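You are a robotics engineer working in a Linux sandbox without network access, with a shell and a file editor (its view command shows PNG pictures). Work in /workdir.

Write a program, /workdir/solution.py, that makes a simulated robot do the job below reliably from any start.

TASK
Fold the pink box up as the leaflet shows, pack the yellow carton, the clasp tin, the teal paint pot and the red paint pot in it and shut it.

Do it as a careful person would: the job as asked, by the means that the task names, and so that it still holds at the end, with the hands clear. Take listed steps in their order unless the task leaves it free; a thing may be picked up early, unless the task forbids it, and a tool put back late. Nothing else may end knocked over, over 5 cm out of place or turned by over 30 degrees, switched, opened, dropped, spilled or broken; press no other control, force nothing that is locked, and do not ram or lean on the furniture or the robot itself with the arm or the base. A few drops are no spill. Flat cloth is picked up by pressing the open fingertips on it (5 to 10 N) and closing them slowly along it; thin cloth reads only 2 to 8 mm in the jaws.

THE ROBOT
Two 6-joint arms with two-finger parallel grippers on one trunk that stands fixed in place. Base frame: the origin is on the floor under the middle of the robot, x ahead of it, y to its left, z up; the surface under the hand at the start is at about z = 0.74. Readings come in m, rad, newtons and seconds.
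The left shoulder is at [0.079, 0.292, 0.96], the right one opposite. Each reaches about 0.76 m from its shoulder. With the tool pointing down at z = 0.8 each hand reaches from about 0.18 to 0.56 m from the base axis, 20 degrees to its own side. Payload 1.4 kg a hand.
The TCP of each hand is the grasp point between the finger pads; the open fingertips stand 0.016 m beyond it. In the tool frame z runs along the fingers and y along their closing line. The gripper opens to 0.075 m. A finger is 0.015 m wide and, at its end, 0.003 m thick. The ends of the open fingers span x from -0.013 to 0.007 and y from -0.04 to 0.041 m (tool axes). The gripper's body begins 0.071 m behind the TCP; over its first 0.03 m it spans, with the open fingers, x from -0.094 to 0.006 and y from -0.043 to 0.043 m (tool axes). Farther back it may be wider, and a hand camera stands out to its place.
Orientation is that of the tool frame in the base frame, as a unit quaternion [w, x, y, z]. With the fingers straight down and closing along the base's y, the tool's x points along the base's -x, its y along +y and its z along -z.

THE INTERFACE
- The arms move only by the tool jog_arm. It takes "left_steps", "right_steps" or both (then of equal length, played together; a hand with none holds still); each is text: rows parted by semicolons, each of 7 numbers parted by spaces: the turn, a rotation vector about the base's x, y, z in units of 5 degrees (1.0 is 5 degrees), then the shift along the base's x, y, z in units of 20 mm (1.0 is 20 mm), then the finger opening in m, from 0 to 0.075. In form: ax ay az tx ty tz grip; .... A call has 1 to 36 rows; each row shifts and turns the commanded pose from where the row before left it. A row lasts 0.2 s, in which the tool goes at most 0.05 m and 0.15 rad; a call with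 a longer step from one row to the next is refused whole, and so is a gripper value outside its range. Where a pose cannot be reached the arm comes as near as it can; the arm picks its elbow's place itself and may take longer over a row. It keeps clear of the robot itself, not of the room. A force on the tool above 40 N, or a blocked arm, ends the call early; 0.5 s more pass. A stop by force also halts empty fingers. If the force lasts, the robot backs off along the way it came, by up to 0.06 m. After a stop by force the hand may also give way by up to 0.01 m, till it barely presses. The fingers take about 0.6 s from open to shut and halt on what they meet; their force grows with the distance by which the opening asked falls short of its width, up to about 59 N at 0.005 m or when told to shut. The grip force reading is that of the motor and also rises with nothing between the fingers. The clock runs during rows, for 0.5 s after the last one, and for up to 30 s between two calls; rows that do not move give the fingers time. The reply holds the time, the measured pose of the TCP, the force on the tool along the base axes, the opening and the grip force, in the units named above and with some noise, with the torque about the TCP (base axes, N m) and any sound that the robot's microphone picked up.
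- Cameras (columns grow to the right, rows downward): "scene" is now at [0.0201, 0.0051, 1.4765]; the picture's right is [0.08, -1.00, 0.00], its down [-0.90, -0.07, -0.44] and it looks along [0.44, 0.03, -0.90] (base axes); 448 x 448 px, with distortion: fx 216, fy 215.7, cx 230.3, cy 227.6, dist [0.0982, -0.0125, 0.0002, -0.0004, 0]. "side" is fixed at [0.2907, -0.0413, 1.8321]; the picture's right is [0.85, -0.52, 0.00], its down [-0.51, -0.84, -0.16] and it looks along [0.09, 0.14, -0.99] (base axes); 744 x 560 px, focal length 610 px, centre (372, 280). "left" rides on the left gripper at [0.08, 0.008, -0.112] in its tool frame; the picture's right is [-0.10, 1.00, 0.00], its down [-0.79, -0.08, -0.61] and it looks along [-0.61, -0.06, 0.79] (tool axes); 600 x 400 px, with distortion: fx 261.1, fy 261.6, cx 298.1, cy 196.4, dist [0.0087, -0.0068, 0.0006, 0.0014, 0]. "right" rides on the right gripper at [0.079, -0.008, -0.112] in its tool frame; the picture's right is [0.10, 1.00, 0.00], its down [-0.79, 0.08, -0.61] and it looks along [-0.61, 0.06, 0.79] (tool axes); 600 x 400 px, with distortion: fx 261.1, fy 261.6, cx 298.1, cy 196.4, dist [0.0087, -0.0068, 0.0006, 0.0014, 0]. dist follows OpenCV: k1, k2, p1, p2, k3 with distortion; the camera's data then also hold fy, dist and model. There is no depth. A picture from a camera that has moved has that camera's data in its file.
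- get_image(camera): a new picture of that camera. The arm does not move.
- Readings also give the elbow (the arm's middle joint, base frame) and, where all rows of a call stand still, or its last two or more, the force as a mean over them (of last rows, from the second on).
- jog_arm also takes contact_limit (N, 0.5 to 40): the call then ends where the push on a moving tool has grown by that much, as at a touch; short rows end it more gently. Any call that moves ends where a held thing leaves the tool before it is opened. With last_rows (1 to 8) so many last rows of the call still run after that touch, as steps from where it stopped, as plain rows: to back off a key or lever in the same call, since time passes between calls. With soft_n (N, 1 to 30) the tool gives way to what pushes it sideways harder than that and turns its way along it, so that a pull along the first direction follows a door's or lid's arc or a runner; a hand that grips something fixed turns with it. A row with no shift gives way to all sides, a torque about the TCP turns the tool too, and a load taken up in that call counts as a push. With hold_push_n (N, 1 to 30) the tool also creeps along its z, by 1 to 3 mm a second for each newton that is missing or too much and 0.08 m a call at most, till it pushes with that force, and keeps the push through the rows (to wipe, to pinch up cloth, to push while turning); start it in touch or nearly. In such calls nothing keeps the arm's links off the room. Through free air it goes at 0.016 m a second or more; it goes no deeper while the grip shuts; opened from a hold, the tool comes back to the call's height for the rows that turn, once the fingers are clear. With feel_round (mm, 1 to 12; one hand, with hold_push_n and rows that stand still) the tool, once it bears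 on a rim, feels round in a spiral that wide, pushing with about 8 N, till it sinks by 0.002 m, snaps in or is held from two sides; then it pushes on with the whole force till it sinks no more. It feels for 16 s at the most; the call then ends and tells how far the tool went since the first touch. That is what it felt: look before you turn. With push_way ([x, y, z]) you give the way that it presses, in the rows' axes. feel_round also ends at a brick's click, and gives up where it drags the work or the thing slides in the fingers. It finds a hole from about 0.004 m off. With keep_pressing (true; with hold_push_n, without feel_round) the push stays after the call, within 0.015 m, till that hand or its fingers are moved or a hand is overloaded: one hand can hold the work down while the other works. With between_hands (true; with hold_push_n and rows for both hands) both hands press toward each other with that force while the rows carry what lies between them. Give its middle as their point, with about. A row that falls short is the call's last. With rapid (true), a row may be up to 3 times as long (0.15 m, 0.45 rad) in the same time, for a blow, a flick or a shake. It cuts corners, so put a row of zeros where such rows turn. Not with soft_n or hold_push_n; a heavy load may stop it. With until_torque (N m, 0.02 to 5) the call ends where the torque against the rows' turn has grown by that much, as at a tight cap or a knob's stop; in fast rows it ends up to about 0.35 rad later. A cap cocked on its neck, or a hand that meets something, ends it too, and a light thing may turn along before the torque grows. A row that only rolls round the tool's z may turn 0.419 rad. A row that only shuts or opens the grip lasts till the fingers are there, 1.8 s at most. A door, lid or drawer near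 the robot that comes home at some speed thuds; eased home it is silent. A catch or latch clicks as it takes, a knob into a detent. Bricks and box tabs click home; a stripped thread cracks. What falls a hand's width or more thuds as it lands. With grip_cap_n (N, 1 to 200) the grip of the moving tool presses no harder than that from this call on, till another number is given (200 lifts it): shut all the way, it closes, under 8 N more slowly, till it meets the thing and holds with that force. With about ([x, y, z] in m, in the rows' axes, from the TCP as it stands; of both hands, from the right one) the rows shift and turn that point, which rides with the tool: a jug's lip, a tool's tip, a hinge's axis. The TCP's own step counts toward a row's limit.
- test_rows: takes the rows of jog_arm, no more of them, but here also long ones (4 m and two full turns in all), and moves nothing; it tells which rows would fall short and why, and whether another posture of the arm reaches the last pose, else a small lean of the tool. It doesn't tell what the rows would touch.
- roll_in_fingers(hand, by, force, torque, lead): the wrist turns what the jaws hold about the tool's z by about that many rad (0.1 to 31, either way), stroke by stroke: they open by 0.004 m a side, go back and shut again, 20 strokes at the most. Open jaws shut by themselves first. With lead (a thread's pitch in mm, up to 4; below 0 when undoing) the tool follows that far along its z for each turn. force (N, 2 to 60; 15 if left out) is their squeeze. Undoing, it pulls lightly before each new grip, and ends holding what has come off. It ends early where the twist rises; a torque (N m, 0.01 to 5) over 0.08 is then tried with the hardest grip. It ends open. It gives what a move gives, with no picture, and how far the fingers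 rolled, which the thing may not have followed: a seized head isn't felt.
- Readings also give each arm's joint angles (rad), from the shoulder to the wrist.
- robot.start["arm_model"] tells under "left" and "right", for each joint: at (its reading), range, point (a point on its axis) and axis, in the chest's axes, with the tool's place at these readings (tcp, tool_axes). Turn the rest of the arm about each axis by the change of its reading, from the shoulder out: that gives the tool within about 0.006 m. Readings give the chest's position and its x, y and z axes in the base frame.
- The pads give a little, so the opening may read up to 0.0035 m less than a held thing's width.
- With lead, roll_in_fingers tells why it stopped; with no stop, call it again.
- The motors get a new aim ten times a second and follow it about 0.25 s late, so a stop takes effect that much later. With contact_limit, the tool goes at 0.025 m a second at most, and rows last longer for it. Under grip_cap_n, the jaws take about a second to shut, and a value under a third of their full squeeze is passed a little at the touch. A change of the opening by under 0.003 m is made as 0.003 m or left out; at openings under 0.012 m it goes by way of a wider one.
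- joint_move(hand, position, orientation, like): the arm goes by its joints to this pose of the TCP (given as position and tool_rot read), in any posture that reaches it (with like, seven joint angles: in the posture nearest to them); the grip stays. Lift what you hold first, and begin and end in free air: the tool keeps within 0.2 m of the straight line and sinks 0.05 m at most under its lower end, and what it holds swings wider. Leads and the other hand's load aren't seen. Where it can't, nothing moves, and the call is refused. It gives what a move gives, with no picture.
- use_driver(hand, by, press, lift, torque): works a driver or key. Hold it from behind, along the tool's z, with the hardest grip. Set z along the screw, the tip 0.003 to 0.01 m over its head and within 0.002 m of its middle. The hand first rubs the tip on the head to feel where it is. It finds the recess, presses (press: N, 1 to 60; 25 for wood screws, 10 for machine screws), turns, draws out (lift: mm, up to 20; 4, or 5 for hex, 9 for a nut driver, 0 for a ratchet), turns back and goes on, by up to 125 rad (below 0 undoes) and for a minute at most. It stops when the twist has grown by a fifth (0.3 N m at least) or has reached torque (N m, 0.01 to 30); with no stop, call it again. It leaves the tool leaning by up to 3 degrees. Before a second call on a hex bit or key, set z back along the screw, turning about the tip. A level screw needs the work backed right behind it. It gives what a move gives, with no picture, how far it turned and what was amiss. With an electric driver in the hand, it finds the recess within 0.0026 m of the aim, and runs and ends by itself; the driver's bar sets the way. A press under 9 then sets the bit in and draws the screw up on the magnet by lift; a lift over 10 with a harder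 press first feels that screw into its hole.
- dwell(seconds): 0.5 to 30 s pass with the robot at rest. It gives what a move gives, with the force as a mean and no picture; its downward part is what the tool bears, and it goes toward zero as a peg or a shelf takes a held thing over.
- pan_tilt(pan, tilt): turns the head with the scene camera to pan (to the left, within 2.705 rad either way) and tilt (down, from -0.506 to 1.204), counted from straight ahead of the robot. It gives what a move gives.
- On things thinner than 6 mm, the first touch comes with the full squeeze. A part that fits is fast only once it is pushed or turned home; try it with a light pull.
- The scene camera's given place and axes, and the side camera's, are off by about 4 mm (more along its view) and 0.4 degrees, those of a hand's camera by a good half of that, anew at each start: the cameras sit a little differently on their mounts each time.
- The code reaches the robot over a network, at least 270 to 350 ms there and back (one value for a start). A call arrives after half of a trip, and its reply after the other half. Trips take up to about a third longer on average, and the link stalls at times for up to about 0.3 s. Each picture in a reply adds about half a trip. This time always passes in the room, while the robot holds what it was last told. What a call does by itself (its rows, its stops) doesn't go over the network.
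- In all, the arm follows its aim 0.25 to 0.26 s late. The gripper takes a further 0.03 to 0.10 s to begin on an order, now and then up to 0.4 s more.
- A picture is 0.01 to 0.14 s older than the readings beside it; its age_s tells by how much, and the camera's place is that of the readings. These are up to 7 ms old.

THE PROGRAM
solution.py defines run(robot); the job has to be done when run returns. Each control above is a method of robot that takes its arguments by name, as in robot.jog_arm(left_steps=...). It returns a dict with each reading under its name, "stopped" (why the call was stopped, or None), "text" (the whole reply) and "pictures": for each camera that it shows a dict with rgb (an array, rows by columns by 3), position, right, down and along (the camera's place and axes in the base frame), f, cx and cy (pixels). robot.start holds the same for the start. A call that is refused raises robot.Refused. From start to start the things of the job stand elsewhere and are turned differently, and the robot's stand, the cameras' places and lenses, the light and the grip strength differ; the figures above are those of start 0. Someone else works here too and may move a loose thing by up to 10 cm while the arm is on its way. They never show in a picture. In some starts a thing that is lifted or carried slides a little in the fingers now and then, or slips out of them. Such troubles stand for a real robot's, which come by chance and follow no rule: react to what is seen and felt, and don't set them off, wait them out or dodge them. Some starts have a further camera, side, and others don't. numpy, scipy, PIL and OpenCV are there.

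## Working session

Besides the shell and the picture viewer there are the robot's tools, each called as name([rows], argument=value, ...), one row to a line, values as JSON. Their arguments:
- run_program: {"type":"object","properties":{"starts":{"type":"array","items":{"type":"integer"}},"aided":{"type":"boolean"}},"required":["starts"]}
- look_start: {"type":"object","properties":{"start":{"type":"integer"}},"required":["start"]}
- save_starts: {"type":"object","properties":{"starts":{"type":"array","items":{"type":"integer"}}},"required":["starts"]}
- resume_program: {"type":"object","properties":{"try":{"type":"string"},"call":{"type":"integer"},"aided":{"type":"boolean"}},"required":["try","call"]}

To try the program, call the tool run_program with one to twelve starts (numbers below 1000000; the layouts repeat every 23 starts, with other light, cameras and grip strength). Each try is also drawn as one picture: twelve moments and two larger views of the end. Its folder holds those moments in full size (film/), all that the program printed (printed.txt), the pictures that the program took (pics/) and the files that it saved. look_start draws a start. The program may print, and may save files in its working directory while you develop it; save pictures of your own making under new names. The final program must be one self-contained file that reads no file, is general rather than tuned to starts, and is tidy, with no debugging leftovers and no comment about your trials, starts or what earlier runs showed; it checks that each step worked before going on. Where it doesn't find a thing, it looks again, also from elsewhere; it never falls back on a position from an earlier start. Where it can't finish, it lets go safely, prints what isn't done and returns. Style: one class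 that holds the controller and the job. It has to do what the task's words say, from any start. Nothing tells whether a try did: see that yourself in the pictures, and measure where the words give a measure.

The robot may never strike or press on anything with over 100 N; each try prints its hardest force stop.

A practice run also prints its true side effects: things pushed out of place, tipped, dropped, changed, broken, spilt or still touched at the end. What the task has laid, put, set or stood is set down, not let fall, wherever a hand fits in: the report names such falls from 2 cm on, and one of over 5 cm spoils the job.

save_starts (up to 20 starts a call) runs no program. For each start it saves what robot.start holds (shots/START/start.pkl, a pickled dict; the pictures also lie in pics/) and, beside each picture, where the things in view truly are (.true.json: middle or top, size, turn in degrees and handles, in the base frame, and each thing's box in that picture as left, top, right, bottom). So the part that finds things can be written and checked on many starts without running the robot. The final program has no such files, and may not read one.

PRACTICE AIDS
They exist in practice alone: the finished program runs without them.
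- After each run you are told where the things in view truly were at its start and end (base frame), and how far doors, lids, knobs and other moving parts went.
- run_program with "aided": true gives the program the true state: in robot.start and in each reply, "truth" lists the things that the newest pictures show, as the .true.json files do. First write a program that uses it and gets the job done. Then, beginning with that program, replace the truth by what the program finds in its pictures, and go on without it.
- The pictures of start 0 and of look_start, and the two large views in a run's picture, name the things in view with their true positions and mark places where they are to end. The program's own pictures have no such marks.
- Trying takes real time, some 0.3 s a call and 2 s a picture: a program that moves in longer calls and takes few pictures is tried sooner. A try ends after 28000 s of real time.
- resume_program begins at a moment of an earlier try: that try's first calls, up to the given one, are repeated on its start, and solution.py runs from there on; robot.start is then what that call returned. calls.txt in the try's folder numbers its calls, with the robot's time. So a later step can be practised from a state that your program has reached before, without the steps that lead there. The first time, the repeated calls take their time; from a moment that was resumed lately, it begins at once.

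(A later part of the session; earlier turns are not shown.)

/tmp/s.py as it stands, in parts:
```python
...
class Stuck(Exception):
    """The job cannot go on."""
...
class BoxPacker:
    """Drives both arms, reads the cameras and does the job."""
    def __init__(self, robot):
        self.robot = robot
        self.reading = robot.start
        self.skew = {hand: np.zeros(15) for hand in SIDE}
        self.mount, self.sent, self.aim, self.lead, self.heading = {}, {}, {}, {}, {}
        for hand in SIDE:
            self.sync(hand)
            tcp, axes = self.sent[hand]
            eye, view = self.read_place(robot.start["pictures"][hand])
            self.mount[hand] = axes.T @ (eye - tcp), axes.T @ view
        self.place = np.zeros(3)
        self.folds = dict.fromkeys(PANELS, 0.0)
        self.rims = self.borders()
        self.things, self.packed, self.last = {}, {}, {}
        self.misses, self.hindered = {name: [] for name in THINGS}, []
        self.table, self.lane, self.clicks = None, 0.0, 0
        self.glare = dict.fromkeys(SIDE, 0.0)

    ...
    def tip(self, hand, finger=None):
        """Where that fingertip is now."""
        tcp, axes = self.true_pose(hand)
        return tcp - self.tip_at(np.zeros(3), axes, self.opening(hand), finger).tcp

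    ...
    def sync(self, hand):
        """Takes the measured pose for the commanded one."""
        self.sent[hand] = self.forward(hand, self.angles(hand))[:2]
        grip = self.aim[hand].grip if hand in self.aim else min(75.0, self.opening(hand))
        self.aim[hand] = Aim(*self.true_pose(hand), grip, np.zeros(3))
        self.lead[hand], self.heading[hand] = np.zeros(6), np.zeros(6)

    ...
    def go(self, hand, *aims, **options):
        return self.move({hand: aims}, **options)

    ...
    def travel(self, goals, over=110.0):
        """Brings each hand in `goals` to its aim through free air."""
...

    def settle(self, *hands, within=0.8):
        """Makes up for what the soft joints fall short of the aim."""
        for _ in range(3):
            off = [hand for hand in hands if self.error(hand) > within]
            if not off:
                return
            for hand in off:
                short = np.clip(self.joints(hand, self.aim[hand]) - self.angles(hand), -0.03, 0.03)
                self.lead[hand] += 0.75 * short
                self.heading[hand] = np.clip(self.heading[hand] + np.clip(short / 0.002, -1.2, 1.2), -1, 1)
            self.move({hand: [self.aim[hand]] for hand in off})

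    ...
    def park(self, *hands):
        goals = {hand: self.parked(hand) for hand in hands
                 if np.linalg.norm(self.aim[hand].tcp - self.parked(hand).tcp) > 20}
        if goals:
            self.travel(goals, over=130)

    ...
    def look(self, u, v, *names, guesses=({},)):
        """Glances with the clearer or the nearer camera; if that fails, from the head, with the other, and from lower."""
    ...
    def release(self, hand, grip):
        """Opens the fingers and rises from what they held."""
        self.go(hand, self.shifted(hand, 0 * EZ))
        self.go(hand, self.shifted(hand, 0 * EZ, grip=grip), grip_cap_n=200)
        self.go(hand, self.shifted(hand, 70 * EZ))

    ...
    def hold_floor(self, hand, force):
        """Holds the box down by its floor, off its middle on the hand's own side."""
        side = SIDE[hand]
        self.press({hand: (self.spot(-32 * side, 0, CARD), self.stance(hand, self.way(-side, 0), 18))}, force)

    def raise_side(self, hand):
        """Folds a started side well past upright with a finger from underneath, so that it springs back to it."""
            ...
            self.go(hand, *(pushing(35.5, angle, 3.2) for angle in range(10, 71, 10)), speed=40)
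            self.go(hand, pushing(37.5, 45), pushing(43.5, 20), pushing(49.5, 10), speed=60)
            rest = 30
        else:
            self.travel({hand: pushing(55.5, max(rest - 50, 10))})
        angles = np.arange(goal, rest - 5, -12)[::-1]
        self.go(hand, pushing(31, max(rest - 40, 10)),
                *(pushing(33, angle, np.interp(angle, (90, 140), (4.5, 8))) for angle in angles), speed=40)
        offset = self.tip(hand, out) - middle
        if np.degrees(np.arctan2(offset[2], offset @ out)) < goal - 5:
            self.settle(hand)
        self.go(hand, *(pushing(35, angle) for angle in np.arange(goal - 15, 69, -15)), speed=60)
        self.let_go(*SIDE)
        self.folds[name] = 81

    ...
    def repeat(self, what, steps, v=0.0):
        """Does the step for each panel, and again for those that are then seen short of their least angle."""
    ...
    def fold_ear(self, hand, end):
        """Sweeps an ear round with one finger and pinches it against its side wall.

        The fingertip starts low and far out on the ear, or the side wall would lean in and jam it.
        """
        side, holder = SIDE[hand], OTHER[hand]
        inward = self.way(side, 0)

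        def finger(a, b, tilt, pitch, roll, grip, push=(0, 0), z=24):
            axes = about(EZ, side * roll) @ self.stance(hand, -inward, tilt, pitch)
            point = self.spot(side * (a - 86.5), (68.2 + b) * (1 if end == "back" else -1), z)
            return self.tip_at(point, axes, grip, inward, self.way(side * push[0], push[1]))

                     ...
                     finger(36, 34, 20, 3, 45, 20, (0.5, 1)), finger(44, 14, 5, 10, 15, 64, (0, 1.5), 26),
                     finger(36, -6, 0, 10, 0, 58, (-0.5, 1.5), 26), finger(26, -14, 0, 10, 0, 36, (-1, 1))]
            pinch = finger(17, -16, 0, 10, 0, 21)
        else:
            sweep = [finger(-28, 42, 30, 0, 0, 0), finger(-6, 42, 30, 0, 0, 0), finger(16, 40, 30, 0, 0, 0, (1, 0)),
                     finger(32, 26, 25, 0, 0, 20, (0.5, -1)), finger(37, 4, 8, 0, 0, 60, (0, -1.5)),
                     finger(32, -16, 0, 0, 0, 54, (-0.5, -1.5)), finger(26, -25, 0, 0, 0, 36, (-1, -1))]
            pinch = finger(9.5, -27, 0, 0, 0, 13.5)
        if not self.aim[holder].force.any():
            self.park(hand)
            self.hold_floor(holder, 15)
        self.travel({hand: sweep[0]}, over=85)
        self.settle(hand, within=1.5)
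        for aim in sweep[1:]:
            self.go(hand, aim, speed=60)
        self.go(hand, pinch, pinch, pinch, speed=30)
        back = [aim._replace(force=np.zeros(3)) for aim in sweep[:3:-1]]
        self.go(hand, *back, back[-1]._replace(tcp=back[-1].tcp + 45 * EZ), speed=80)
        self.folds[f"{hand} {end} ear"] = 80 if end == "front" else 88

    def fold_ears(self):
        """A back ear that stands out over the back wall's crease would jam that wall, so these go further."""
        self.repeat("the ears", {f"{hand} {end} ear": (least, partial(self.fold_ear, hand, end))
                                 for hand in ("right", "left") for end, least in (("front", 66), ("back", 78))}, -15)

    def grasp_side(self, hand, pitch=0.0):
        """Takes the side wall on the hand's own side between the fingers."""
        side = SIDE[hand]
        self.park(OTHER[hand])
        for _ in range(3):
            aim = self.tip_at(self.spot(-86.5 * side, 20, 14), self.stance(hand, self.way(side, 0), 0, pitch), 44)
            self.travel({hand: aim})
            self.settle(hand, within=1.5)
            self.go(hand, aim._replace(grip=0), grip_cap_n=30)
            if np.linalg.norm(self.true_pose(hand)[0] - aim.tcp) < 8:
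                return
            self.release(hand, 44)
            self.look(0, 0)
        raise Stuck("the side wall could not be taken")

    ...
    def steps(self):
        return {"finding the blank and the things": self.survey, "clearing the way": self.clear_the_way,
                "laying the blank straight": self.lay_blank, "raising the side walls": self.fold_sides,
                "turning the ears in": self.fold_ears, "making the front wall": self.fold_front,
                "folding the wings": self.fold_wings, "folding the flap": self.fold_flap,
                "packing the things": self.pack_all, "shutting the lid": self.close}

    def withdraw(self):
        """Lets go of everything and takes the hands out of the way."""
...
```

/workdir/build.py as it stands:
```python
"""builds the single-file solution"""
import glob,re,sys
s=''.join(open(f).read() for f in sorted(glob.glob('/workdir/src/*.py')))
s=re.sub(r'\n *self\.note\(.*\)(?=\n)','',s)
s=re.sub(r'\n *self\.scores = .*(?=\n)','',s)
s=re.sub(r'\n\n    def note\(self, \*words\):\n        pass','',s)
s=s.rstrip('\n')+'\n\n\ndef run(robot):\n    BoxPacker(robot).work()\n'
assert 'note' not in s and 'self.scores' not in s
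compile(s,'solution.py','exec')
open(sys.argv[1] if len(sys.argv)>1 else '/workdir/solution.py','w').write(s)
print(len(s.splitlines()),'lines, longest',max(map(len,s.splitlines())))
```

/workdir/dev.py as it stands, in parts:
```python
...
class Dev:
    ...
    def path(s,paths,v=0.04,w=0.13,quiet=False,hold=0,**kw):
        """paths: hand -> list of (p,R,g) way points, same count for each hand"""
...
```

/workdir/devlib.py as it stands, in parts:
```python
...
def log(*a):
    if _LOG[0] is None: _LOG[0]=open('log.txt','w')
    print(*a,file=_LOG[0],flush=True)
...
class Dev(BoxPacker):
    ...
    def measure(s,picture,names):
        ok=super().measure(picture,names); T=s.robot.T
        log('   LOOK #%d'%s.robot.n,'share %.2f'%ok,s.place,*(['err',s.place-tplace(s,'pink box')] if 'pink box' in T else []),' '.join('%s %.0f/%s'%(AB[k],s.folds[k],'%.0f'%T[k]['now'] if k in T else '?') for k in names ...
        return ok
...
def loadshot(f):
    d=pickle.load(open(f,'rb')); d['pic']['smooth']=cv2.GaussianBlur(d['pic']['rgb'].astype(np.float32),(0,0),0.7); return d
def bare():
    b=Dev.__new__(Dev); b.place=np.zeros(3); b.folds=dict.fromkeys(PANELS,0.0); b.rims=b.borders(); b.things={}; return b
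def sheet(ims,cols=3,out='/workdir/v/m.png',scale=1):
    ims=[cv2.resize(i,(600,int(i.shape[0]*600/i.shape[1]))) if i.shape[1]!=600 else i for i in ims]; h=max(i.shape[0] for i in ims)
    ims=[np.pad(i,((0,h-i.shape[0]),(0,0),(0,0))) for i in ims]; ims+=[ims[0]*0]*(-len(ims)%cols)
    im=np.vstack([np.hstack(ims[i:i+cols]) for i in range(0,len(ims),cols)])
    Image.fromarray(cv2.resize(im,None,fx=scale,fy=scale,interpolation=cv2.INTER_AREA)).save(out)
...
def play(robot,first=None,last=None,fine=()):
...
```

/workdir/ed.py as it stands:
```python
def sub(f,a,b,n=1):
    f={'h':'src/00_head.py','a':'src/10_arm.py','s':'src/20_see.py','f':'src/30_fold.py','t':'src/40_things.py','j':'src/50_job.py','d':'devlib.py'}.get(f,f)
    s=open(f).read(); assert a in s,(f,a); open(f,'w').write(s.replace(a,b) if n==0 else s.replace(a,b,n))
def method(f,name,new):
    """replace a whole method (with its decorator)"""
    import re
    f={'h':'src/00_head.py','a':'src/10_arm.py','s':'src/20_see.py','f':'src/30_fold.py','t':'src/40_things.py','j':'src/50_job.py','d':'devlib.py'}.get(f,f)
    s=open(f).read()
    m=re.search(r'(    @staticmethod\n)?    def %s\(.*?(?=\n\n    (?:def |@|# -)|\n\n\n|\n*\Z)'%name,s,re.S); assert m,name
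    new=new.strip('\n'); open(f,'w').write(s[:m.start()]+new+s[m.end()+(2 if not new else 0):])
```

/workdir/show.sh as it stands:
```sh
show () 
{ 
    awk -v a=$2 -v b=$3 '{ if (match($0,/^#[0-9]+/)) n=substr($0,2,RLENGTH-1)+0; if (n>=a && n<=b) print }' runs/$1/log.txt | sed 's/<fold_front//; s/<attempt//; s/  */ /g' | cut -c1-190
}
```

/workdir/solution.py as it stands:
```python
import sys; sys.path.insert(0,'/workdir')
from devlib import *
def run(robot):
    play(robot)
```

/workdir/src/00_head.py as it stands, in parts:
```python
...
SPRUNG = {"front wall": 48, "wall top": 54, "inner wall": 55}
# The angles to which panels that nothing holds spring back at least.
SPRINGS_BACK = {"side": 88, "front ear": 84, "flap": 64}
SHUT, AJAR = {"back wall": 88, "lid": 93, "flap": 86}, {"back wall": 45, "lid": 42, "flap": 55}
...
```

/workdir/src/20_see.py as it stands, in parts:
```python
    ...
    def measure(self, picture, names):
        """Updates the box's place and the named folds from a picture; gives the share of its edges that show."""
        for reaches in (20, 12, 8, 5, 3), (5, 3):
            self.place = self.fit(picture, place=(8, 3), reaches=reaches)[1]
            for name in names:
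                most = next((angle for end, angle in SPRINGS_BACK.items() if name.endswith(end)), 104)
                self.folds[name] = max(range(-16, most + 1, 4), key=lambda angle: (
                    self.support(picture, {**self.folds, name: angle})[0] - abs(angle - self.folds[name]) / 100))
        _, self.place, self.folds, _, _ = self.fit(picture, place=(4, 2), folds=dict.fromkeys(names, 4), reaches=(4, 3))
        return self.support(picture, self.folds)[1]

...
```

View /workdir/v/m.png

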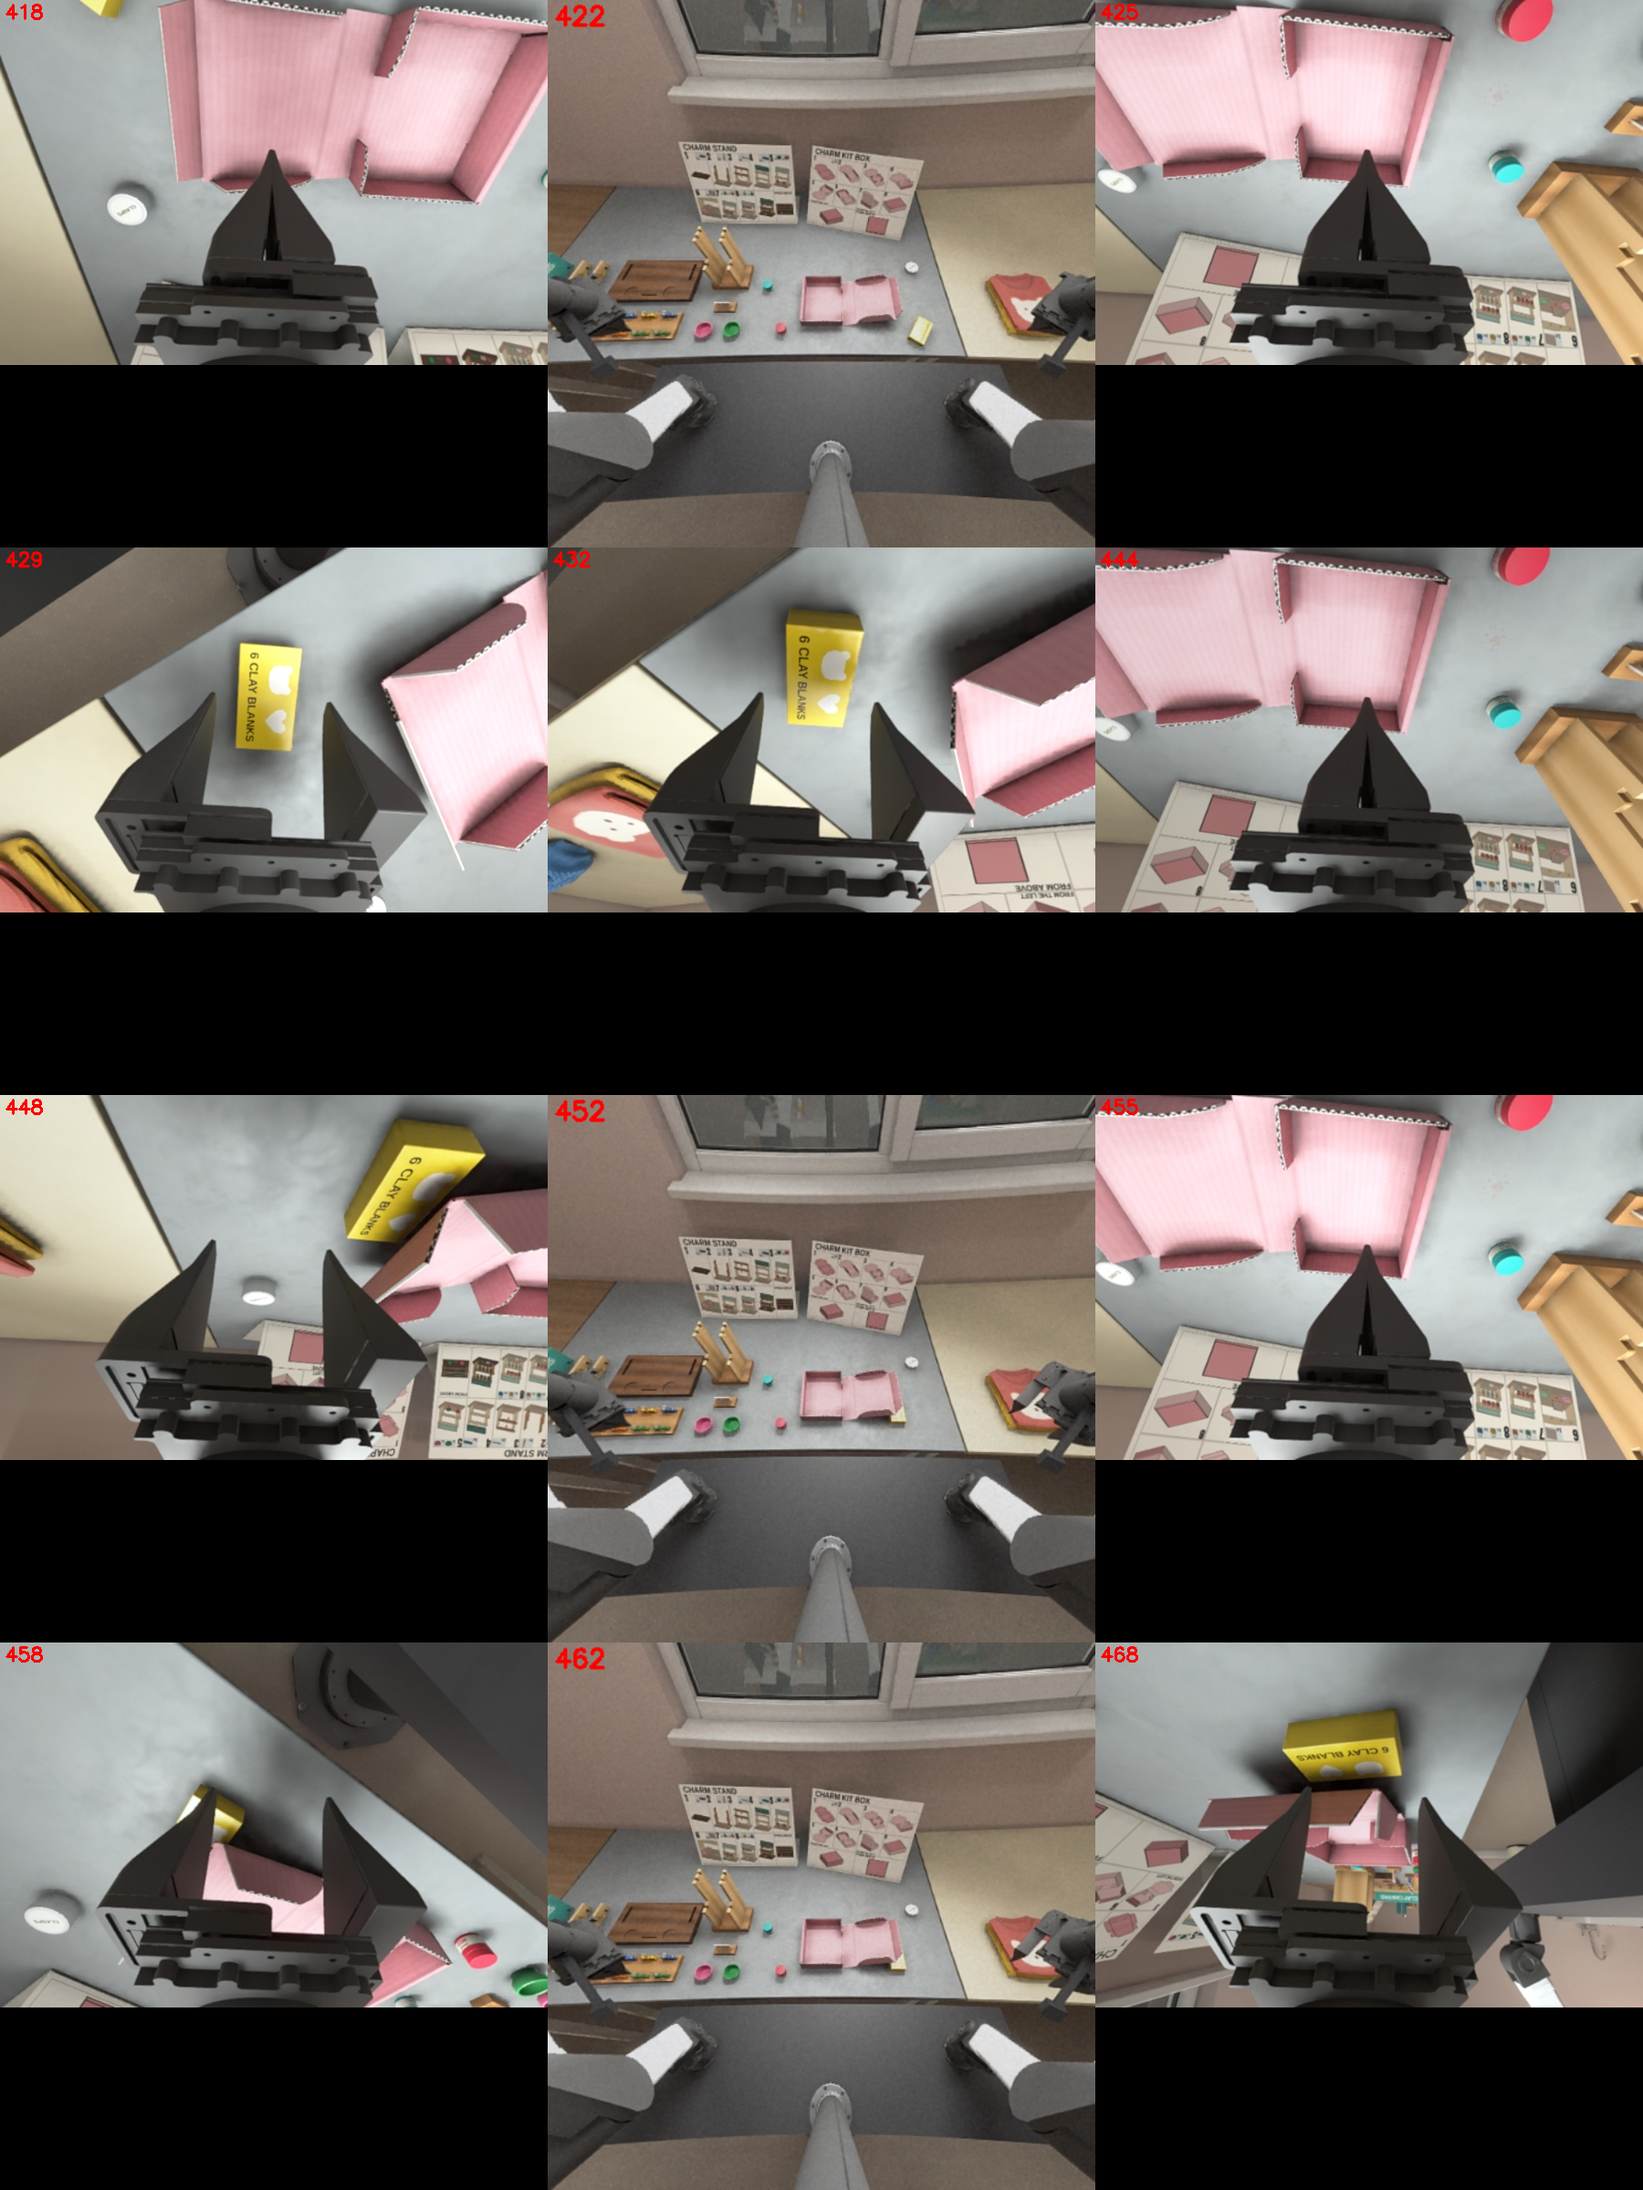

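```bash
cd /workdir; cat ed.py; cat > /tmp/e.py <<'E'
import sys; sys.path.insert(0,'/workdir')
from ed import *
sub('a','''    def settle(self, *hands, within=0.8):
        """Makes up for what the soft joints fall short of the aim."""
        for _ in range(3):''','''    def settle(self, *hands, within=0.8, rounds=3):
        """Makes up for what the soft joints fall short of the aim."""
        for _ in range(rounds):''')
sub('f','''        offset = self.tip(hand, out) - middle
        if np.degrees(np.arctan2(offset[2], offset @ out)) < goal - 5:
            self.settle(hand)
''','''        for _ in range(3):
            offset = self.tip(hand, out) - middle
            if np.degrees(np.arctan2(offset[2], offset @ out)) < goal - 5:
                self.settle(hand, rounds=1)
''')
method('f','repeat','''    def repeat(self, what, steps, v=0.0, also=()):
        """Does the step for each panel, and again for those that are then seen short of their least angle.

        The folds named in `also` are measured with them.
        """
        for _ in range(4):
            short = [name for name, (least, _) in steps.items() if self.folds[name] < least]
            if not short:
                return
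            before = dict(self.folds)
            for name in short:
                if not self.tried(steps[name][1]):
                    break
            self.look(0, v, *also, *steps, guesses=({}, before))
        if any(self.folds[name] < least for name, (least, _) in steps.items()):
            raise Stuck(f"{what} would not stay folded")
''')
sub('f','''        The fingertip starts low and far out on the ear, or the side wall would lean in and jam it.
''','''        The ear may be bent outwards, so the finger comes down beside the wall and runs along it to the ear.
        It pushes low and far out on the ear, or the side wall would lean in and jam it.
''')
sub('f','''        if not self.aim[holder].force.any():
            self.park(hand)
            self.hold_floor(holder, 15)
        self.travel({hand: sweep[0]}, over=85)
        self.settle(hand, within=1.5)
''','''        if self.folds[hand + " side"] < 58:
            self.raise_side(hand)
        if not self.aim[holder].force.any():
            self.park(hand)
            self.hold_floor(holder, 15)
        self.travel({hand: finger(-32, -10, 27, 0, 0, 0)}, over=85)
        self.go(hand, finger(-32, 32, 27, 0, 0, 0), sweep[0], speed=60)
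        self.settle(hand, within=1.5)
''')
sub('f','''        self.repeat("the ears", {f"{hand} {end} ear": (least, partial(self.fold_ear, hand, end))
                                 for hand in ("right", "left") for end, least in (("front", 66), ("back", 78))}, -15)
''','''        steps = {f"{hand} {end} ear": (least, partial(self.fold_ear, hand, end))
                 for hand in ("right", "left") for end, least in (("front", 66), ("back", 78))}
        self.repeat("the ears", steps, -15, also=("left side", "right side"))
''')
sub('j','''                self.sync(hand)
                self.release(hand''','''                self.release(hand''')
method('j','attempt','''    def tried(self, step):
        """Does a step, and lets go of everything if it gets stuck; tells whether it was done."""
        try:
            step()
            return True
        except (Stuck, self.robot.Refused, ValueError) as trouble:
            print("Trouble:", trouble)
            self.withdraw()
            return False

    def attempt(self, step):
        return any(self.tried(step) for _ in range(3))
''')
E
python /tmp/e.py; python build.py /tmp/s.py; grep -l "MARK fold_sides.*FE=-\(2[0-9]\|3[0-9]\)" runs/09*/log.txt runs/08*/log.txt | while read f; do echo $f $(grep "MARK fold_sides" $f); done
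```

```text
def sub(f,a,b,n=1):
    f={'h':'src/00_head.py','a':'src/10_arm.py','s':'src/20_see.py','f':'src/30_fold.py','t':'src/40_things.py','j':'src/50_job.py','d':'devlib.py'}.get(f,f)
    s=open(f).read(); assert a in s,(f,a); open(f,'w').write(s.replace(a,b) if n==0 else s.replace(a,b,n))
def method(f,name,new):
    """replace a whole method (with its decorator)"""
    import re
    f={'h':'src/00_head.py','a':'src/10_arm.py','s':'src/20_see.py','f':'src/30_fold.py','t':'src/40_things.py','j':'src/50_job.py','d':'devlib.py'}.get(f,f)
    s=open(f).read()
    m=re.search(r'(    @staticmethod\n)?    def %s\(.*?(?=\n\n    (?:def |@|# -)|\n\n\n|\n*\Z)'%name,s,re.S); assert m,name
    new=new.strip('\n'); open(f,'w').write(s[:m.start()]+new+s[m.end()+(2 if not new else 0):])
1786 lines, longest 125
runs/097_start155/log.txt == MARK fold_sides call 213 t346 LS=80 RS=88 LFE=-9 RFE=-28 LBE=-9 RBE=-29 | 382 -49 1 y-89 t0
runs/097_start158/log.txt == MARK fold_sides call 184 t362 LS=80 RS=88 LFE=-6 RFE=-33 LBE=-6 RBE=-33 | 379 -38 1 y-90 t0
runs/097_start162/log.txt == MARK fold_sides call 182 t329 LS=86 RS=83 LFE=-27 RFE=-15 LBE=-27 RBE=-15 | 370 32 1 y-89 t0
runs/097_start163/log.txt == MARK fold_sides call 196 t326 LS=80 RS=84 LFE=-9 RFE=-20 LBE=-9 RBE=-20 | 373 -46 1 y-87 t0
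runs/099_start169/log.txt == MARK fold_sides call 136 t264 LS=70 RS=85 RFE=-29 RBE=-29 | 376 -31 1 y-91 t0
runs/083_start123/log.txt == MARK fold_sides call 132 t270 LS=81 RS=85 LFE=-7 RFE=-22 LBE=-7 RBE=-22 | 378 -35 1 y-91 t0
runs/085_start104/log.txt == MARK fold_sides call 185 t357 LS=80 RS=83 LFE=-8 RFE=-22 LBE=-8 RBE=-22 | 377 -4 1 y-90 t0
```

```bash
cd /workdir; cat > /tmp/e.py <<'E'
import sys; sys.path.insert(0,'/workdir')
from ed import *
sub('f','''            self.raise_side(hand)
        if not self.aim[holder]''','''            self.raise_side(hand)
            self.look(0, 0, hand + " side")
        if not self.aim[holder]''')
E
python /tmp/e.py; cat > solution.py <<'E'
import sys; sys.path.insert(0,'/workdir')
from devlib import *
def run(robot):
    play(robot,last='fold_ears')
E
```

```text
(no output)
```

resume_program(try="099_start169", call=136, aided=true)

```text
start 169: the program ran to its end; ended at 373 s after 63 calls; force stops 0; side effects: none; picture: runs/100_start169/film.png
truly, at the start (base frame, m): pink box middle [0.367, -0.072, 0.741], turned -124.0 degrees; yellow carton middle [0.317, -0.326, 0.753], turned 88.0 degrees; pink box inside top [0.368, -0.073, 0.743], turned -124.0 degrees; clasp tin middle [0.401, -0.284, 0.751], turned -143.0 degrees; teal paint pot middle [0.264, 0.167, 0.756], turned 110.0 degrees; red paint pot middle [0.439, 0.219, 0.756], turned -175.0 degrees; pink box left front ear middle [0.348, 0.072, 0.741], turned to -0.0 degrees (shut 90.0, open 0.0); pink box right back ear middle [0.383, -0.215, 0.741], turned to 0.0 degrees (shut 90.0, open 0.0); pink box right side middle [0.305, -0.163, 0.741], turned to 0.0 degrees (shut 90.0, open 0.0); pink box wall top middle [0.267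, -0.005, 0.741], turned to -0.0 degrees (shut 90.0, open 0.0); pink box inner wall middle [0.246, 0.01, 0.741], turned to 0.0 degrees (shut 90.0, open 0.0); pink box front wall middle [0.289, -0.019, 0.741], turned to -0.0 degrees (shut 90.0, open 0.0); pink box left side middle [0.428, 0.018, 0.741], turned to 0.0 degrees (shut 90.0, open 0.0); pink box right lid wing middle [0.465, -0.259, 0.741], turned to 0.0 degrees (shut 90.0, open 0.0); pink box right front ear middle [0.225, -0.108, 0.741], turned to -0.0 degrees (shut 90.0, open 0.0); pink box back wall middle [0.445, -0.125, 0.741], turned to -0.0 degrees (shut 90.0, open 0.0)
truly, at the end (base frame, m): pink box middle [0.376, -0.03, 0.741], turned -91.0 degrees; yellow carton middle [0.317, -0.326, 0.753], turned 88.0 degrees; pink box inside top [0.377, -0.03, 0.743], turned -91.0 degrees; clasp tin middle [0.395, -0.427, 0.751], turned -158.0 degrees; teal paint pot middle [0.264, 0.167, 0.756], turned 110.0 degrees; red paint pot middle [0.439, 0.219, 0.756], turned -175.0 degrees; pink box left front ear middle [0.304, 0.041, 0.773], turned to 78.6 degrees (shut 90.0, open 0.0); pink box left side middle [0.378, 0.065, 0.762], turned to 67.9 degrees (shut 90.0, open 0.0); pink box right front ear middle [0.3, -0.091, 0.768], turned to 77.3 degrees (shut 90.0, open 0.0); pink box left back ear middle [0.447, 0.039, 0.772], turned to 87.3 degrees (shut 90.0, open 0.0); pink box right side middle [0.373, -0.12, 0.764], turned to 81.6 degrees (shut 90.0, open 0.0); pink box right back ear middle [0.444, -0.097, 0.767], turned to 85.6 degrees (shut 90.0, open 0.0); pink box front wall middle [0.281, -0.028, 0.742], turned to 0.0 degrees (shut 90.0, open 0.0); pink box back wall middle [0.47, -0.033, 0.742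], turned to 0.3 degrees (shut 90.0, open 0.0); pink box wall top middle [0.256, -0.027, 0.742], turned to -0.0 degrees (shut 90.0, open 0.0); pink box inner wall middle [0.23, -0.027, 0.742], turned to -0.0 degrees (shut 90.0, open 0.0)
truly, parts that move: pink box left front ear turns from 90 (shut) to 0 (open) degrees: -0 at the start, -5.8 to 150 on the way, 78.6 at the end; pink box right back ear turns from 90 (shut) to 0 (open) degrees: 0 at the start, -62.3 to 162.5 on the way, 85.6 at the end; pink box right side turns from 90 (shut) to 0 (open) degrees: 0 at the start, 0 to 155.9 on the way, 81.6 at the end; pink box wall top turns from 90 (shut) to 0 (open) degrees: -0 at the start, -0 to -0 on the way, -0 at the end; pink box inner wall turns from 90 (shut) to 0 (open) degrees: 0 at the start, 0 to 0 on the way, -0 at the end; pink box front wall turns from 90 (shut) to 0 (open) degrees: -0 at the start, -0 to 3 on the way, 0 at the end; pink box left side turns from 90 (shut) to 0 (open) degrees: 0 at the start, -0.1 to 138 on the way, 67.9 at the end; pink box right lid wing turns from 90 (shut) to 0 (open) degrees: 0 at the start, -0.1 to 1.5 on the way, 1.3 at the end
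fold_ears#199 t373
```

resume_program(try="097_start158", call=184, aided=true)

```text
start 158: the program ran to its end; ended at 470 s after 58 calls; force stops 0; side effects: none; picture: runs/101_start158/film.png
truly, at the start (base frame, m): pink box middle [0.438, -0.089, 0.741], turned -101.0 degrees; yellow carton middle [0.438, -0.274, 0.753], turned -158.0 degrees; pink box inside top [0.44, -0.089, 0.743], turned -101.0 degrees; clasp tin middle [0.557, -0.315, 0.751], turned -36.0 degrees; teal paint pot middle [0.574, 0.114, 0.756], turned 104.0 degrees; red paint pot middle [0.61, 0.053, 0.756], turned 150.0 degrees; pink box right front ear middle [0.323, -0.178, 0.741], turned to -0.0 degrees (shut 90.0, open 0.0); pink box right side middle [0.418, -0.196, 0.741], turned to 0.0 degrees (shut 90.0, open 0.0); green clay dish middle [0.34, 0.376, 0.751], turned -90.0 degrees; pink clay dish middle [0.34, 0.464, 0.751], turned -90.0 degrees; pink box front wall middle [0.345, -0.071, 0.741], turned to -0.0 degrees (shut 90.0, open 0.0); pink box wall top middle [0.32, -0.066, 0.741], turned to -0.0 degrees (shut 90.0, open 0.0); price tag middle [0.425, 0.42, 0.765], turned -90.0 degrees; pink box inner wall middle [0.295, -0.061, 0.741], turned to 0.0 degrees (shut 90.0, open 0.0); card holder middle [0.425, 0.42, 0.747], turned -90.0 degrees; pink box right back ear middle [0.51, -0.213, 0.741], turned to 0.0 degrees (shut 90.0, open 0.0)
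truly, at the end (base frame, m): pink box middle [0.379, -0.036, 0.741], turned -90.0 degrees; yellow carton middle [0.52, -0.426, 0.753], turned 180.0 degrees; pink box inside top [0.381, -0.036, 0.743], turned -90.0 degrees; clasp tin middle [0.557, -0.315, 0.751], turned -36.0 degrees; teal paint pot middle [0.461, 0.231, 0.756], turned 104.0 degrees; red paint pot middle [0.53, 0.253, 0.756], turned -180.0 degrees; pink box left front ear middle [0.306, 0.028, 0.77], turned to 79.5 degrees (shut 90.0, open 0.0); pink box right front ear middle [0.303, -0.097, 0.767], turned to 75.1 degrees (shut 90.0, open 0.0); pink box left side middle [0.379, 0.055, 0.764], turned to 76.9 degrees (shut 90.0, open 0.0); pink box right side middle [0.378, -0.125, 0.764], turned to 83.4 degrees (shut 90.0, open 0.0); pink box left back ear middle [0.449, 0.03, 0.769], turned to 86.0 degrees (shut 90.0, open 0.0); pink box right back ear middle [0.448, -0.1, 0.767], turned to 87.4 degrees (shut 90.0, open 0.0); pink box front wall middle [0.285, -0.036, 0.742], turned to 0.0 degrees (shut 90.0, open 0.0); pink box wall top middle [0.259, -0.036, 0.742], turned to -0.0 degrees (shut 90.0, open 0.0); pink box back wall middle [0.473, -0.037, 0.742], turned to 0.1 degrees (shut 90.0, open 0.0); pink box inner wall middle [0.233, -0.035, 0.741], turned to -0.0 degrees (shut 90.0, open 0.0)
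truly, parts that move: pink box right front ear turns from 90 (shut) to 0 (open) degrees: -0 at the start, -68.7 to 144.4 on the way, 75.1 at the end; pink box right side turns from 90 (shut) to 0 (open) degrees: 0 at the start, 0 to 157.9 on the way, 83.4 at the end; pink box front wall turns from 90 (shut) to 0 (open) degrees: -0 at the start, -0 to 2.8 on the way, 0 at the end; pink box wall top turns from 90 (shut) to 0 (open) degrees: -0 at the start, -0 to -0 on the way, -0 at the end; pink box inner wall turns from 90 (shut) to 0 (open) degrees: 0 at the start, 0 to 0 on the way, -0 at the end; pink box right back ear turns from 90 (shut) to 0 (open) degrees: 0 at the start, -68.7 to 165.5 on the way, 87.4 at the end; pink box left front ear turns from 90 (shut) to 0 (open) degrees: -0 at the start, -21.9 to 147.5 on the way, 79.5 at the end; pink box left side turns from 90 (shut) to 0 (open) degrees: 0 at the start, -0.1 to 144.1 on the way, 76.9 at the end
fold_ears#242 t470
```

```bash
cd /workdir; . ./show.sh; show 100_start169 143 200 | grep -v settle| cut -c1-150; grep LOOK runs/101_start158/log.txt
```

```text
#143 t280 travel<fold_ear<tried r tip [117.8 -57.7 26.8] err [-0.6 0.7 2.7] F [-1 1 1] w0 | 376 -31 1 y-91 t0
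#144 t282 fold_ear<tried<repeat r tip [ 111.4 -115.7 23.4] err [-3. 4.6 -0.6] F [ 0 2 -4] w0 RFE=-17 | 376 -31 1 y-91 t0
#148 t286 fold_ear<tried<repeat r tip [ 96.2 -121. 24. ] err [ 1.7 -0.8 -0. ] F [0 2 0] w0 RFE=-1 | 376 -31 1 y-91 t0
#149 t288 fold_ear<tried<repeat r tip [ 70.5 -117.3 24.7] err [ 0.2 -1.2 0.5] F [ 1 1 -2] w0 RFE=26 | 376 -31 1 y-91 t0
#150 t289 fold_ear<tried<repeat r tip [ 57.7 -106.7 22.4] err [0.7 1.9 1.7] F [ 2 -1 0] w20 RS=88 RFE=55 | 376 -31 1 y-91 t0
#151 t290 fold_ear<tried<repeat r tip [ 70.8 -88.2 25.1] err [-2.2 2.2 1.9] F [ 3 -3 3] w64 RS=92 RFE=88 | 376 -31 1 y-91 t0
#152 t292 fold_ear<tried<repeat r tip [ 79.5 -58.6 28. ] err [0.2 3.4 2. ] F [ 3 -4 1] w58 RFE=117 | 376 -31 1 y-91 t0
#153 t294 fold_ear<tried<repeat r tip [ 80. -51.3 25.7] err [1.6 2.8 1.7] F [ 0 -3 0] w36 RS=87 RFE=135 | 376 -31 1 y-91 t0
#154 t295 fold_ear<tried<repeat r tip [ 80.5 -51.3 25.8] err [0.6 0.9 1.8] F [ 1 -2 2] w22 RS=90 RFE=148 | 376 -31 1 y-91 t0
#155 t297 fold_ear<tried<repeat r tip [ 75.1 -90.9 66.8] err [ 2. -0.3 -1.4] F [ 0 0 -2] w64 RS=84 RFE=77 | 376 -31 1 y-91 t0
#156 t300 travel<fold_ear<tried r tip [118. 61.1 27. ] err [-0.5 3.1 3. ] F [ 0 -1 2] w0 | 376 -31 1 y-91 t0
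#157 t301 travel<fold_ear<tried r tip [117.7 55.2 21. ] err [-0.7 -3.2 -3.1] F [0 0 2] w0 | 376 -31 1 y-91 t0
#158 t303 fold_ear<tried<repeat r tip [114.3 112.1 23.1] err [-0.4 1.9 -0.9] F [ 1 -7 2] w0 RBE=-22 | 376 -31 1 y-91 t0
#161 t307 fold_ear<tried<repeat r tip [ 93.3 110.7 24.5] err [0.8 0.5 0.6] F [ 1 -2 0] w0 RBE=-1 | 376 -31 1 y-91 t0
#162 t308 fold_ear<tried<repeat r tip [ 70.5 109.7 26.2] err [0. 1.5 2.2] F [ 3 -7 2] w0 RBE=33 | 376 -31 1 y-91 t0
#163 t309 fold_ear<tried<repeat r tip [63.3 95.4 19.1] err [-0.1 1.2 -0.8] F [ 1 -1 0] w20 RS=89 RBE=64 | 376 -31 1 y-91 t0
#164 t310 fold_ear<tried<repeat r tip [78.6 70.1 19.4] err [-0.5 -1.9 -0.4] F [-1 3 -1] w60 RBE=100 | 376 -31 1 y-91 t0
#165 t312 fold_ear<tried<repeat r tip [84. 49.6 23.5] err [ 2.3 -2.4 -0.5] F [ 3 -6 2] w54 RS=83 RBE=128 | 376 -31 1 y-91 t0
#166 t313 fold_ear<tried<repeat r tip [81.9 43. 21.8] err [ 3.2 -0.1 -2.2] F [-2 4 0] w36 RS=80 RBE=142 | 376 -31 1 y-91 t0
#167 t315 fold_ear<tried<repeat r tip [85. 44.1 21.1] err [ 1.2 2.9 -2.9] F [-3 5 0] w14 RS=89 RBE=162 | 376 -31 1 y-91 t0
#168 t317 fold_ear<tried<repeat r tip [79.9 71.8 64.8] err [ 0.7 -0.3 -0. ] F [ 0 2 -3] w60 RS=82 RBE=86 | 376 -31 1 y-91 t0
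#169 t321 travel<park<fold_ear l tip [-299.9 -129.1 264.3] err [ 2.9 -0.9 -0.7] F [1 2 1] w0 | 376 -30 1 y-91 t0
#170 t323 travel<press<hold_floor r tip [30.7 3.5 11.9] err [-1.4 3.5 -0.5] F [ 0 -1 3] w0 | 376 -30 1 y-91 t0
#173 t326 press<hold_floor<fold_ear r tip [33.4 0.9 0.4] err [ 1.2 0.9 -2.1] F [ 2 -3 15] w0 | 376 -30 1 y-91 t0
#174 t329 travel<fold_ear<tried l tip [-118.4 -57.3 25. ] err [0.1 0.8 1. ] F [ 0 -2 1] w0 | 376 -30 1 y-91 t0
#175 t331 fold_ear<tried<repeat l tip [-115.4 -121.3 24. ] err [-0.9 -1.1 -0.1] F [ 2 4 -2] w0 | 376 -30 1 y-91 t0
#176 t332 fold_ear<tried<repeat l tip [ -94.2 -121.7 23.2] err [ 0.4 -1.5 -0.8] F [ 0 3 -3] w0 LFE=2 | 376 -30 1 y-91 t0
#177 t334 fold_ear<tried<repeat l tip [ -70.5 -117.4 21.6] err [-0. -1.2 -2.4] F [ 0 3 -3] w0 LS=75 LFE=25 | 376 -30 1 y-91 t0
#178 t335 fold_ear<tried<repeat l tip [ -56. -107.7 20.3] err [ 1. 1.1 -0.3] F [-3 -2 3] w20 LS=80 LFE=57 | 376 -30 1 y-91 t0
#179 t337 fold_ear<tried<repeat l tip [-69.9 -86.6 23.7] err [3.2 3.6 0.4] F [-3 -3 2] w64 LS=85 LFE=95 | 376 -30 1 y-91 t0
#180 t339 fold_ear<tried<repeat l tip [-78.8 -59.8 28. ] err [0.7 2.1 1.9] F [-3 -5 1] w60 LS=83 LFE=118 | 376 -30 1 y-91 t0
#181 t340 fold_ear<tried<repeat l tip [-77.8 -52.2 25.1] err [0.8 1.8 1.1] F [-2 -5 3] w36 LFE=137 | 376 -30 1 y-91 t0
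#182 t341 fold_ear<tried<repeat l tip [-77.7 -51.1 24.9] err [2.3 0.9 0.9] F [-1 -1 3] w21 LS=88 LFE=150 | 376 -30 1 y-91 t0
#183 t343 fold_ear<tried<repeat l tip [-71.2 -92.9 66.7] err [ 2. -2.4 -1.5] F [ 0 1 -3] w64 LS=70 LFE=79 | 376 -30 1 y-91 t0
#184 t346 travel<fold_ear<tried l tip [-117.2 59.6 24.2] err [1.3 1.4 0.2] F [ 0 -1 3] w0 | 376 -30 1 y-91 t0
#185 t348 fold_ear<tried<repeat l tip [-113.3 108.9 23.7] err [ 1.3 -1.3 -0.2] F [-1 -7 0] w0 | 376 -30 1 y-91 t0
#187 t350 fold_ear<tried<repeat l tip [-94. 111.3 21.6] err [-1.6 1. -2.4] F [-2 -5 2] w0 LBE=3 | 376 -30 1 y-91 t0
#188 t351 fold_ear<tried<repeat l tip [-71.3 109.7 22.3] err [-0.8 1.4 -1.7] F [-2 -8 1] w0 LS=77 LBE=30 | 376 -30 1 y-91 t0
#189 t352 fold_ear<tried<repeat l tip [-63.2 94.4 19.3] err [ 0.2 0.2 -0.6] F [1 5 0] w20 LBE=64 | 376 -30 1 y-91 t0
#190 t354 fold_ear<tried<repeat l tip [-78. 69.5 19.4] err [ 1.1 -2.5 -0.5] F [-2 -5 1] w60 LS=74 LBE=98 | 376 -30 1 y-91 t0
#191 t355 fold_ear<tried<repeat l tip [-84.2 48.7 22.9] err [-2.5 -3.2 -1.1] F [ 4 9 -1] w54 LS=70 LBE=128 | 376 -30 1 y-91 t0
#192 t356 fold_ear<tried<repeat l tip [-82.1 43.2 22.1] err [-3.4 -0. -1.9] F [ 3 6 -1] w36 LBE=142 | 376 -30 1 y-91 t0
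#193 t358 fold_ear<tried<repeat l tip [-85. 43.5 21.5] err [-1.2 2.1 -2.5] F [2 6 0] w14 LS=83 LBE=166 | 376 -30 1 y-91 t0
#194 t360 fold_ear<tried<repeat l tip [-81.1 73.6 61.8] err [-1.9 1.4 -3. ] F [ 4 8 -1] w60 LS=68 LBE=88 | 376 -30 1 y-91 t0
#195 t362 let_go<look<repeat r tip [30.6 -1.7 91. ] err [-1.2 -1.6 -1.6] F [ 0 -1 -2] w0 | 376 -30 1 y-91 t0
#196 t365 travel<park<look l tip [-302.8 -130.8 262.9] err [ 0.1 -2.5 -2. ] F [1 1 2] w60 | 376 -30 1 y-91 t0
#197 t367 travel<glance<look r tip [ -6.9 -11.4 134.5] err [ 0. 2.5 -1.1] F [ 4 -5 -2] w0 | 376 -30 1 y-91 t0
 LOOK #198 share 0.91 [373.2 -27.9 -91.7] err [-2.8 2.1 -0.7] LS 68/68 RS 82/82 RFE 78/77 RBE 87/86 LFE 79/79 LBE 85/87
 LOOK #198 share 0.91 [373.4 -28.2 -91.7] err [-2.6 1.8 -0.7] LS -21/68 RS 82/82 RFE 77/77 RBE 88/86 LFE 84/79 LBE -19/87
== MARK fold_ears call 199 t373 LS=68 RS=82 LFE=79 RFE=77 LBE=87 RBE=86 | 376 -30 1 y-91 t0
   LOOK #241 share 0.97 [380.8 -35.2 -90.4] err [ 1.8  0.8 -0.4] LS 77/77 RS 83/83 RFE 76/75 RBE 89/87 LFE 80/80 LBE 87/86
   LOOK #241 share 0.96 [380.9 -35.7 -90.3] err [ 1.9  0.3 -0.3] LS 76/77 RS 84/83 RFE 75/75 RBE 87/87 LFE 80/80 LBE 88/86
```

```bash
cd /workdir; cat > /tmp/e.py <<'E'
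import sys; sys.path.insert(0,'/workdir')
from ed import *
sub('h','''# The angles to which panels that nothing holds spring back at least.
SPRINGS_BACK = {"side": 88, "front ear": 84, "flap": 64}''','''# The angles between which panels that nothing holds come to rest.
RESTS = {"side": (0, 88), "front ear": (-16, 84), "flap": (-16, 64), "": (-16, 104)}''')
sub('s','''                most = next((angle for end, angle in SPRINGS_BACK.items() if name.endswith(end)), 104)
                self.folds[name] = max(range(-16, most + 1, 4), key''','''                least, most = next(angles for end, angles in RESTS.items() if name.endswith(end))
                self.folds[name] = max(range(least, most + 1, 4), key''')
E
python /tmp/e.py; nproc; cat > bench_ears.py <<'E'
from devlib import *
import re,multiprocessing as mp
EARS=[f"{h} {e} ear" for h in ("right","left") for e in ("front","back")]; SIDES=["left side","right side"]
def one(a):
    f,kind=a; d=loadshot(f); b=bare(); b.things={}
    names=SIDES+EARS if kind=='fold_ears' else SIDES
    before=dict.fromkeys(EARS,0.0) if kind=='fold_ears' else dict.fromkeys(SIDES,17.0)
    fits=[]
    for g in ({},before):
        b.place,b.folds=d['place'].copy(),{**d['folds'],**g}
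        fits.append((BoxPacker.measure(b,d['pic'],names),dict(b.folds)))
    sh,fo=max(fits,key=lambda x:x[0]); T=d['T']
    err=[fo[n]-T[n]['now'] if n in T else 0 for n in names]
    other=min(fits,key=lambda x:x[0]); differs=max(abs(other[1][n]-fo[n]) for n in names)
    return f,kind,sh,err,other[0],differs
jobs=[]
for lg in sorted(glob.glob('runs/0[89]*/log.txt')+glob.glob('runs/1*/log.txt')):
    t=open(lg).read()
    for kind in('fold_sides','fold_ears'):
        m=re.search(r'LOOK #(\d+)[^\n]*\n== MARK %s'%kind,t)
        f=m and os.path.dirname(lg)+'/shot_%03d.pkl'%int(m[1])
        if m and os.path.exists(f): jobs.append((f,kind))
with mp.Pool(4) as p: R=p.map(one,jobs)
for kind in('fold_sides','fold_ears'):
    r=[x for x in R if x[1]==kind]; E=np.array([x[3] for x in r]); print(kind,len(r),'min share',min(x[2] for x in r),'err mean',E.mean(0),'max',np.abs(E).max(0))
    for x in r:
        if np.abs(x[3]).max()>9 or (x[5]>20 and x[2]-x[4]<0.04): print('  ',x[0],'%.2f'%x[2],np.round(x[3]),'other %.2f differs %.0f'%x[4:])
E
time OMP_NUM_THREADS=1 OPENBLAS_NUM_THREADS=1 python bench_ears.py
```

```text
2
fold_sides 65 min share 0.74885476 err mean [ 0.3 -0.5] max [2.8 2.8]
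fold_ears 67 min share 0.7933667 err mean [ 0.5 -0.2 -0.8  1.7  0.3  1.5] max [ 1.6  2.5 79.2  3.9  1.4  6.8]
   runs/083_start124/shot_215.pkl 0.95 [ 1. -1.  2. -0.  0. -1.] other 0.95 differs 80
   runs/092_start128/shot_234.pkl 0.89 [  1.  -1. -79.   1.   1.   1.] other 0.89 differs 80
real	3m33.779s
user	6m53.597s
sys	0m0.501s
```

```bash
cd /workdir; grep -B3 "MARK fold_ears" runs/092_start128/log.txt runs/083_start124/log.txt | cut -c1-220; cat > /tmp/v.py <<'E'
import sys; sys.path.insert(0,'/workdir')
from devlib import *
sheet([loadshot(f)['pic']['rgb'] for f in sys.argv[1:]],cols=len(sys.argv)-1)
E
python /tmp/v.py runs/083_start124/shot_215.pkl runs/092_start128/shot_234.pkl
```

```text
runs/092_start128/log.txt-#232 t434 travel<park<look l tip [-262.2 -137.7  266.3] err [0.7 0.2 1.4] F [1 1 2] w60  | 376 9 1 y-94 t0
runs/092_start128/log.txt-#233 t436 travel<glance<look r tip [ -6.7   1.2 134.8] err [ 0.   0.7 -0.9] F [ 5 -6 -1] w0  | 376 9 1 y-94 t0
runs/092_start128/log.txt-   LOOK #234 share 0.88 [374.6   9.7 -94.1] err [-1.4  0.7 -0.1] RFE 94/79 RBE 84/85 LFE 81/80 LBE 87/86
runs/092_start128/log.txt:== MARK fold_ears call 235 t439 LS=79 RS=78 LFE=80 RFE=79 LBE=86 RBE=85 | 376 9 1 y-94 t0
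--
runs/083_start124/log.txt-#213 t398 travel<park<look l tip [-310.  -121.8  261.3] err [-0.9  2.4 -3.6] F [-1  2  2] w60  | 377 -33 1 y-91 t0
runs/083_start124/log.txt-#214 t400 travel<glance<look r tip [ -6.2  10.9 129.7] err [ 2.  -1.1 -0.8] F [ 3 -4 -2] w0  | 377 -33 1 y-91 t0
runs/083_start124/log.txt-   LOOK #215 share 0.83 [373.9 -31.2 -91.7] err [-3.1  1.8 -0.7] RFE 97/78 RBE 84/86 LFE 79/79 LBE 88/88
runs/083_start124/log.txt:== MARK fold_ears call 216 t404 LS=72 RS=80 LFE=79 RFE=78 LBE=88 RBE=86 | 377 -33 1 y-91 t0
```

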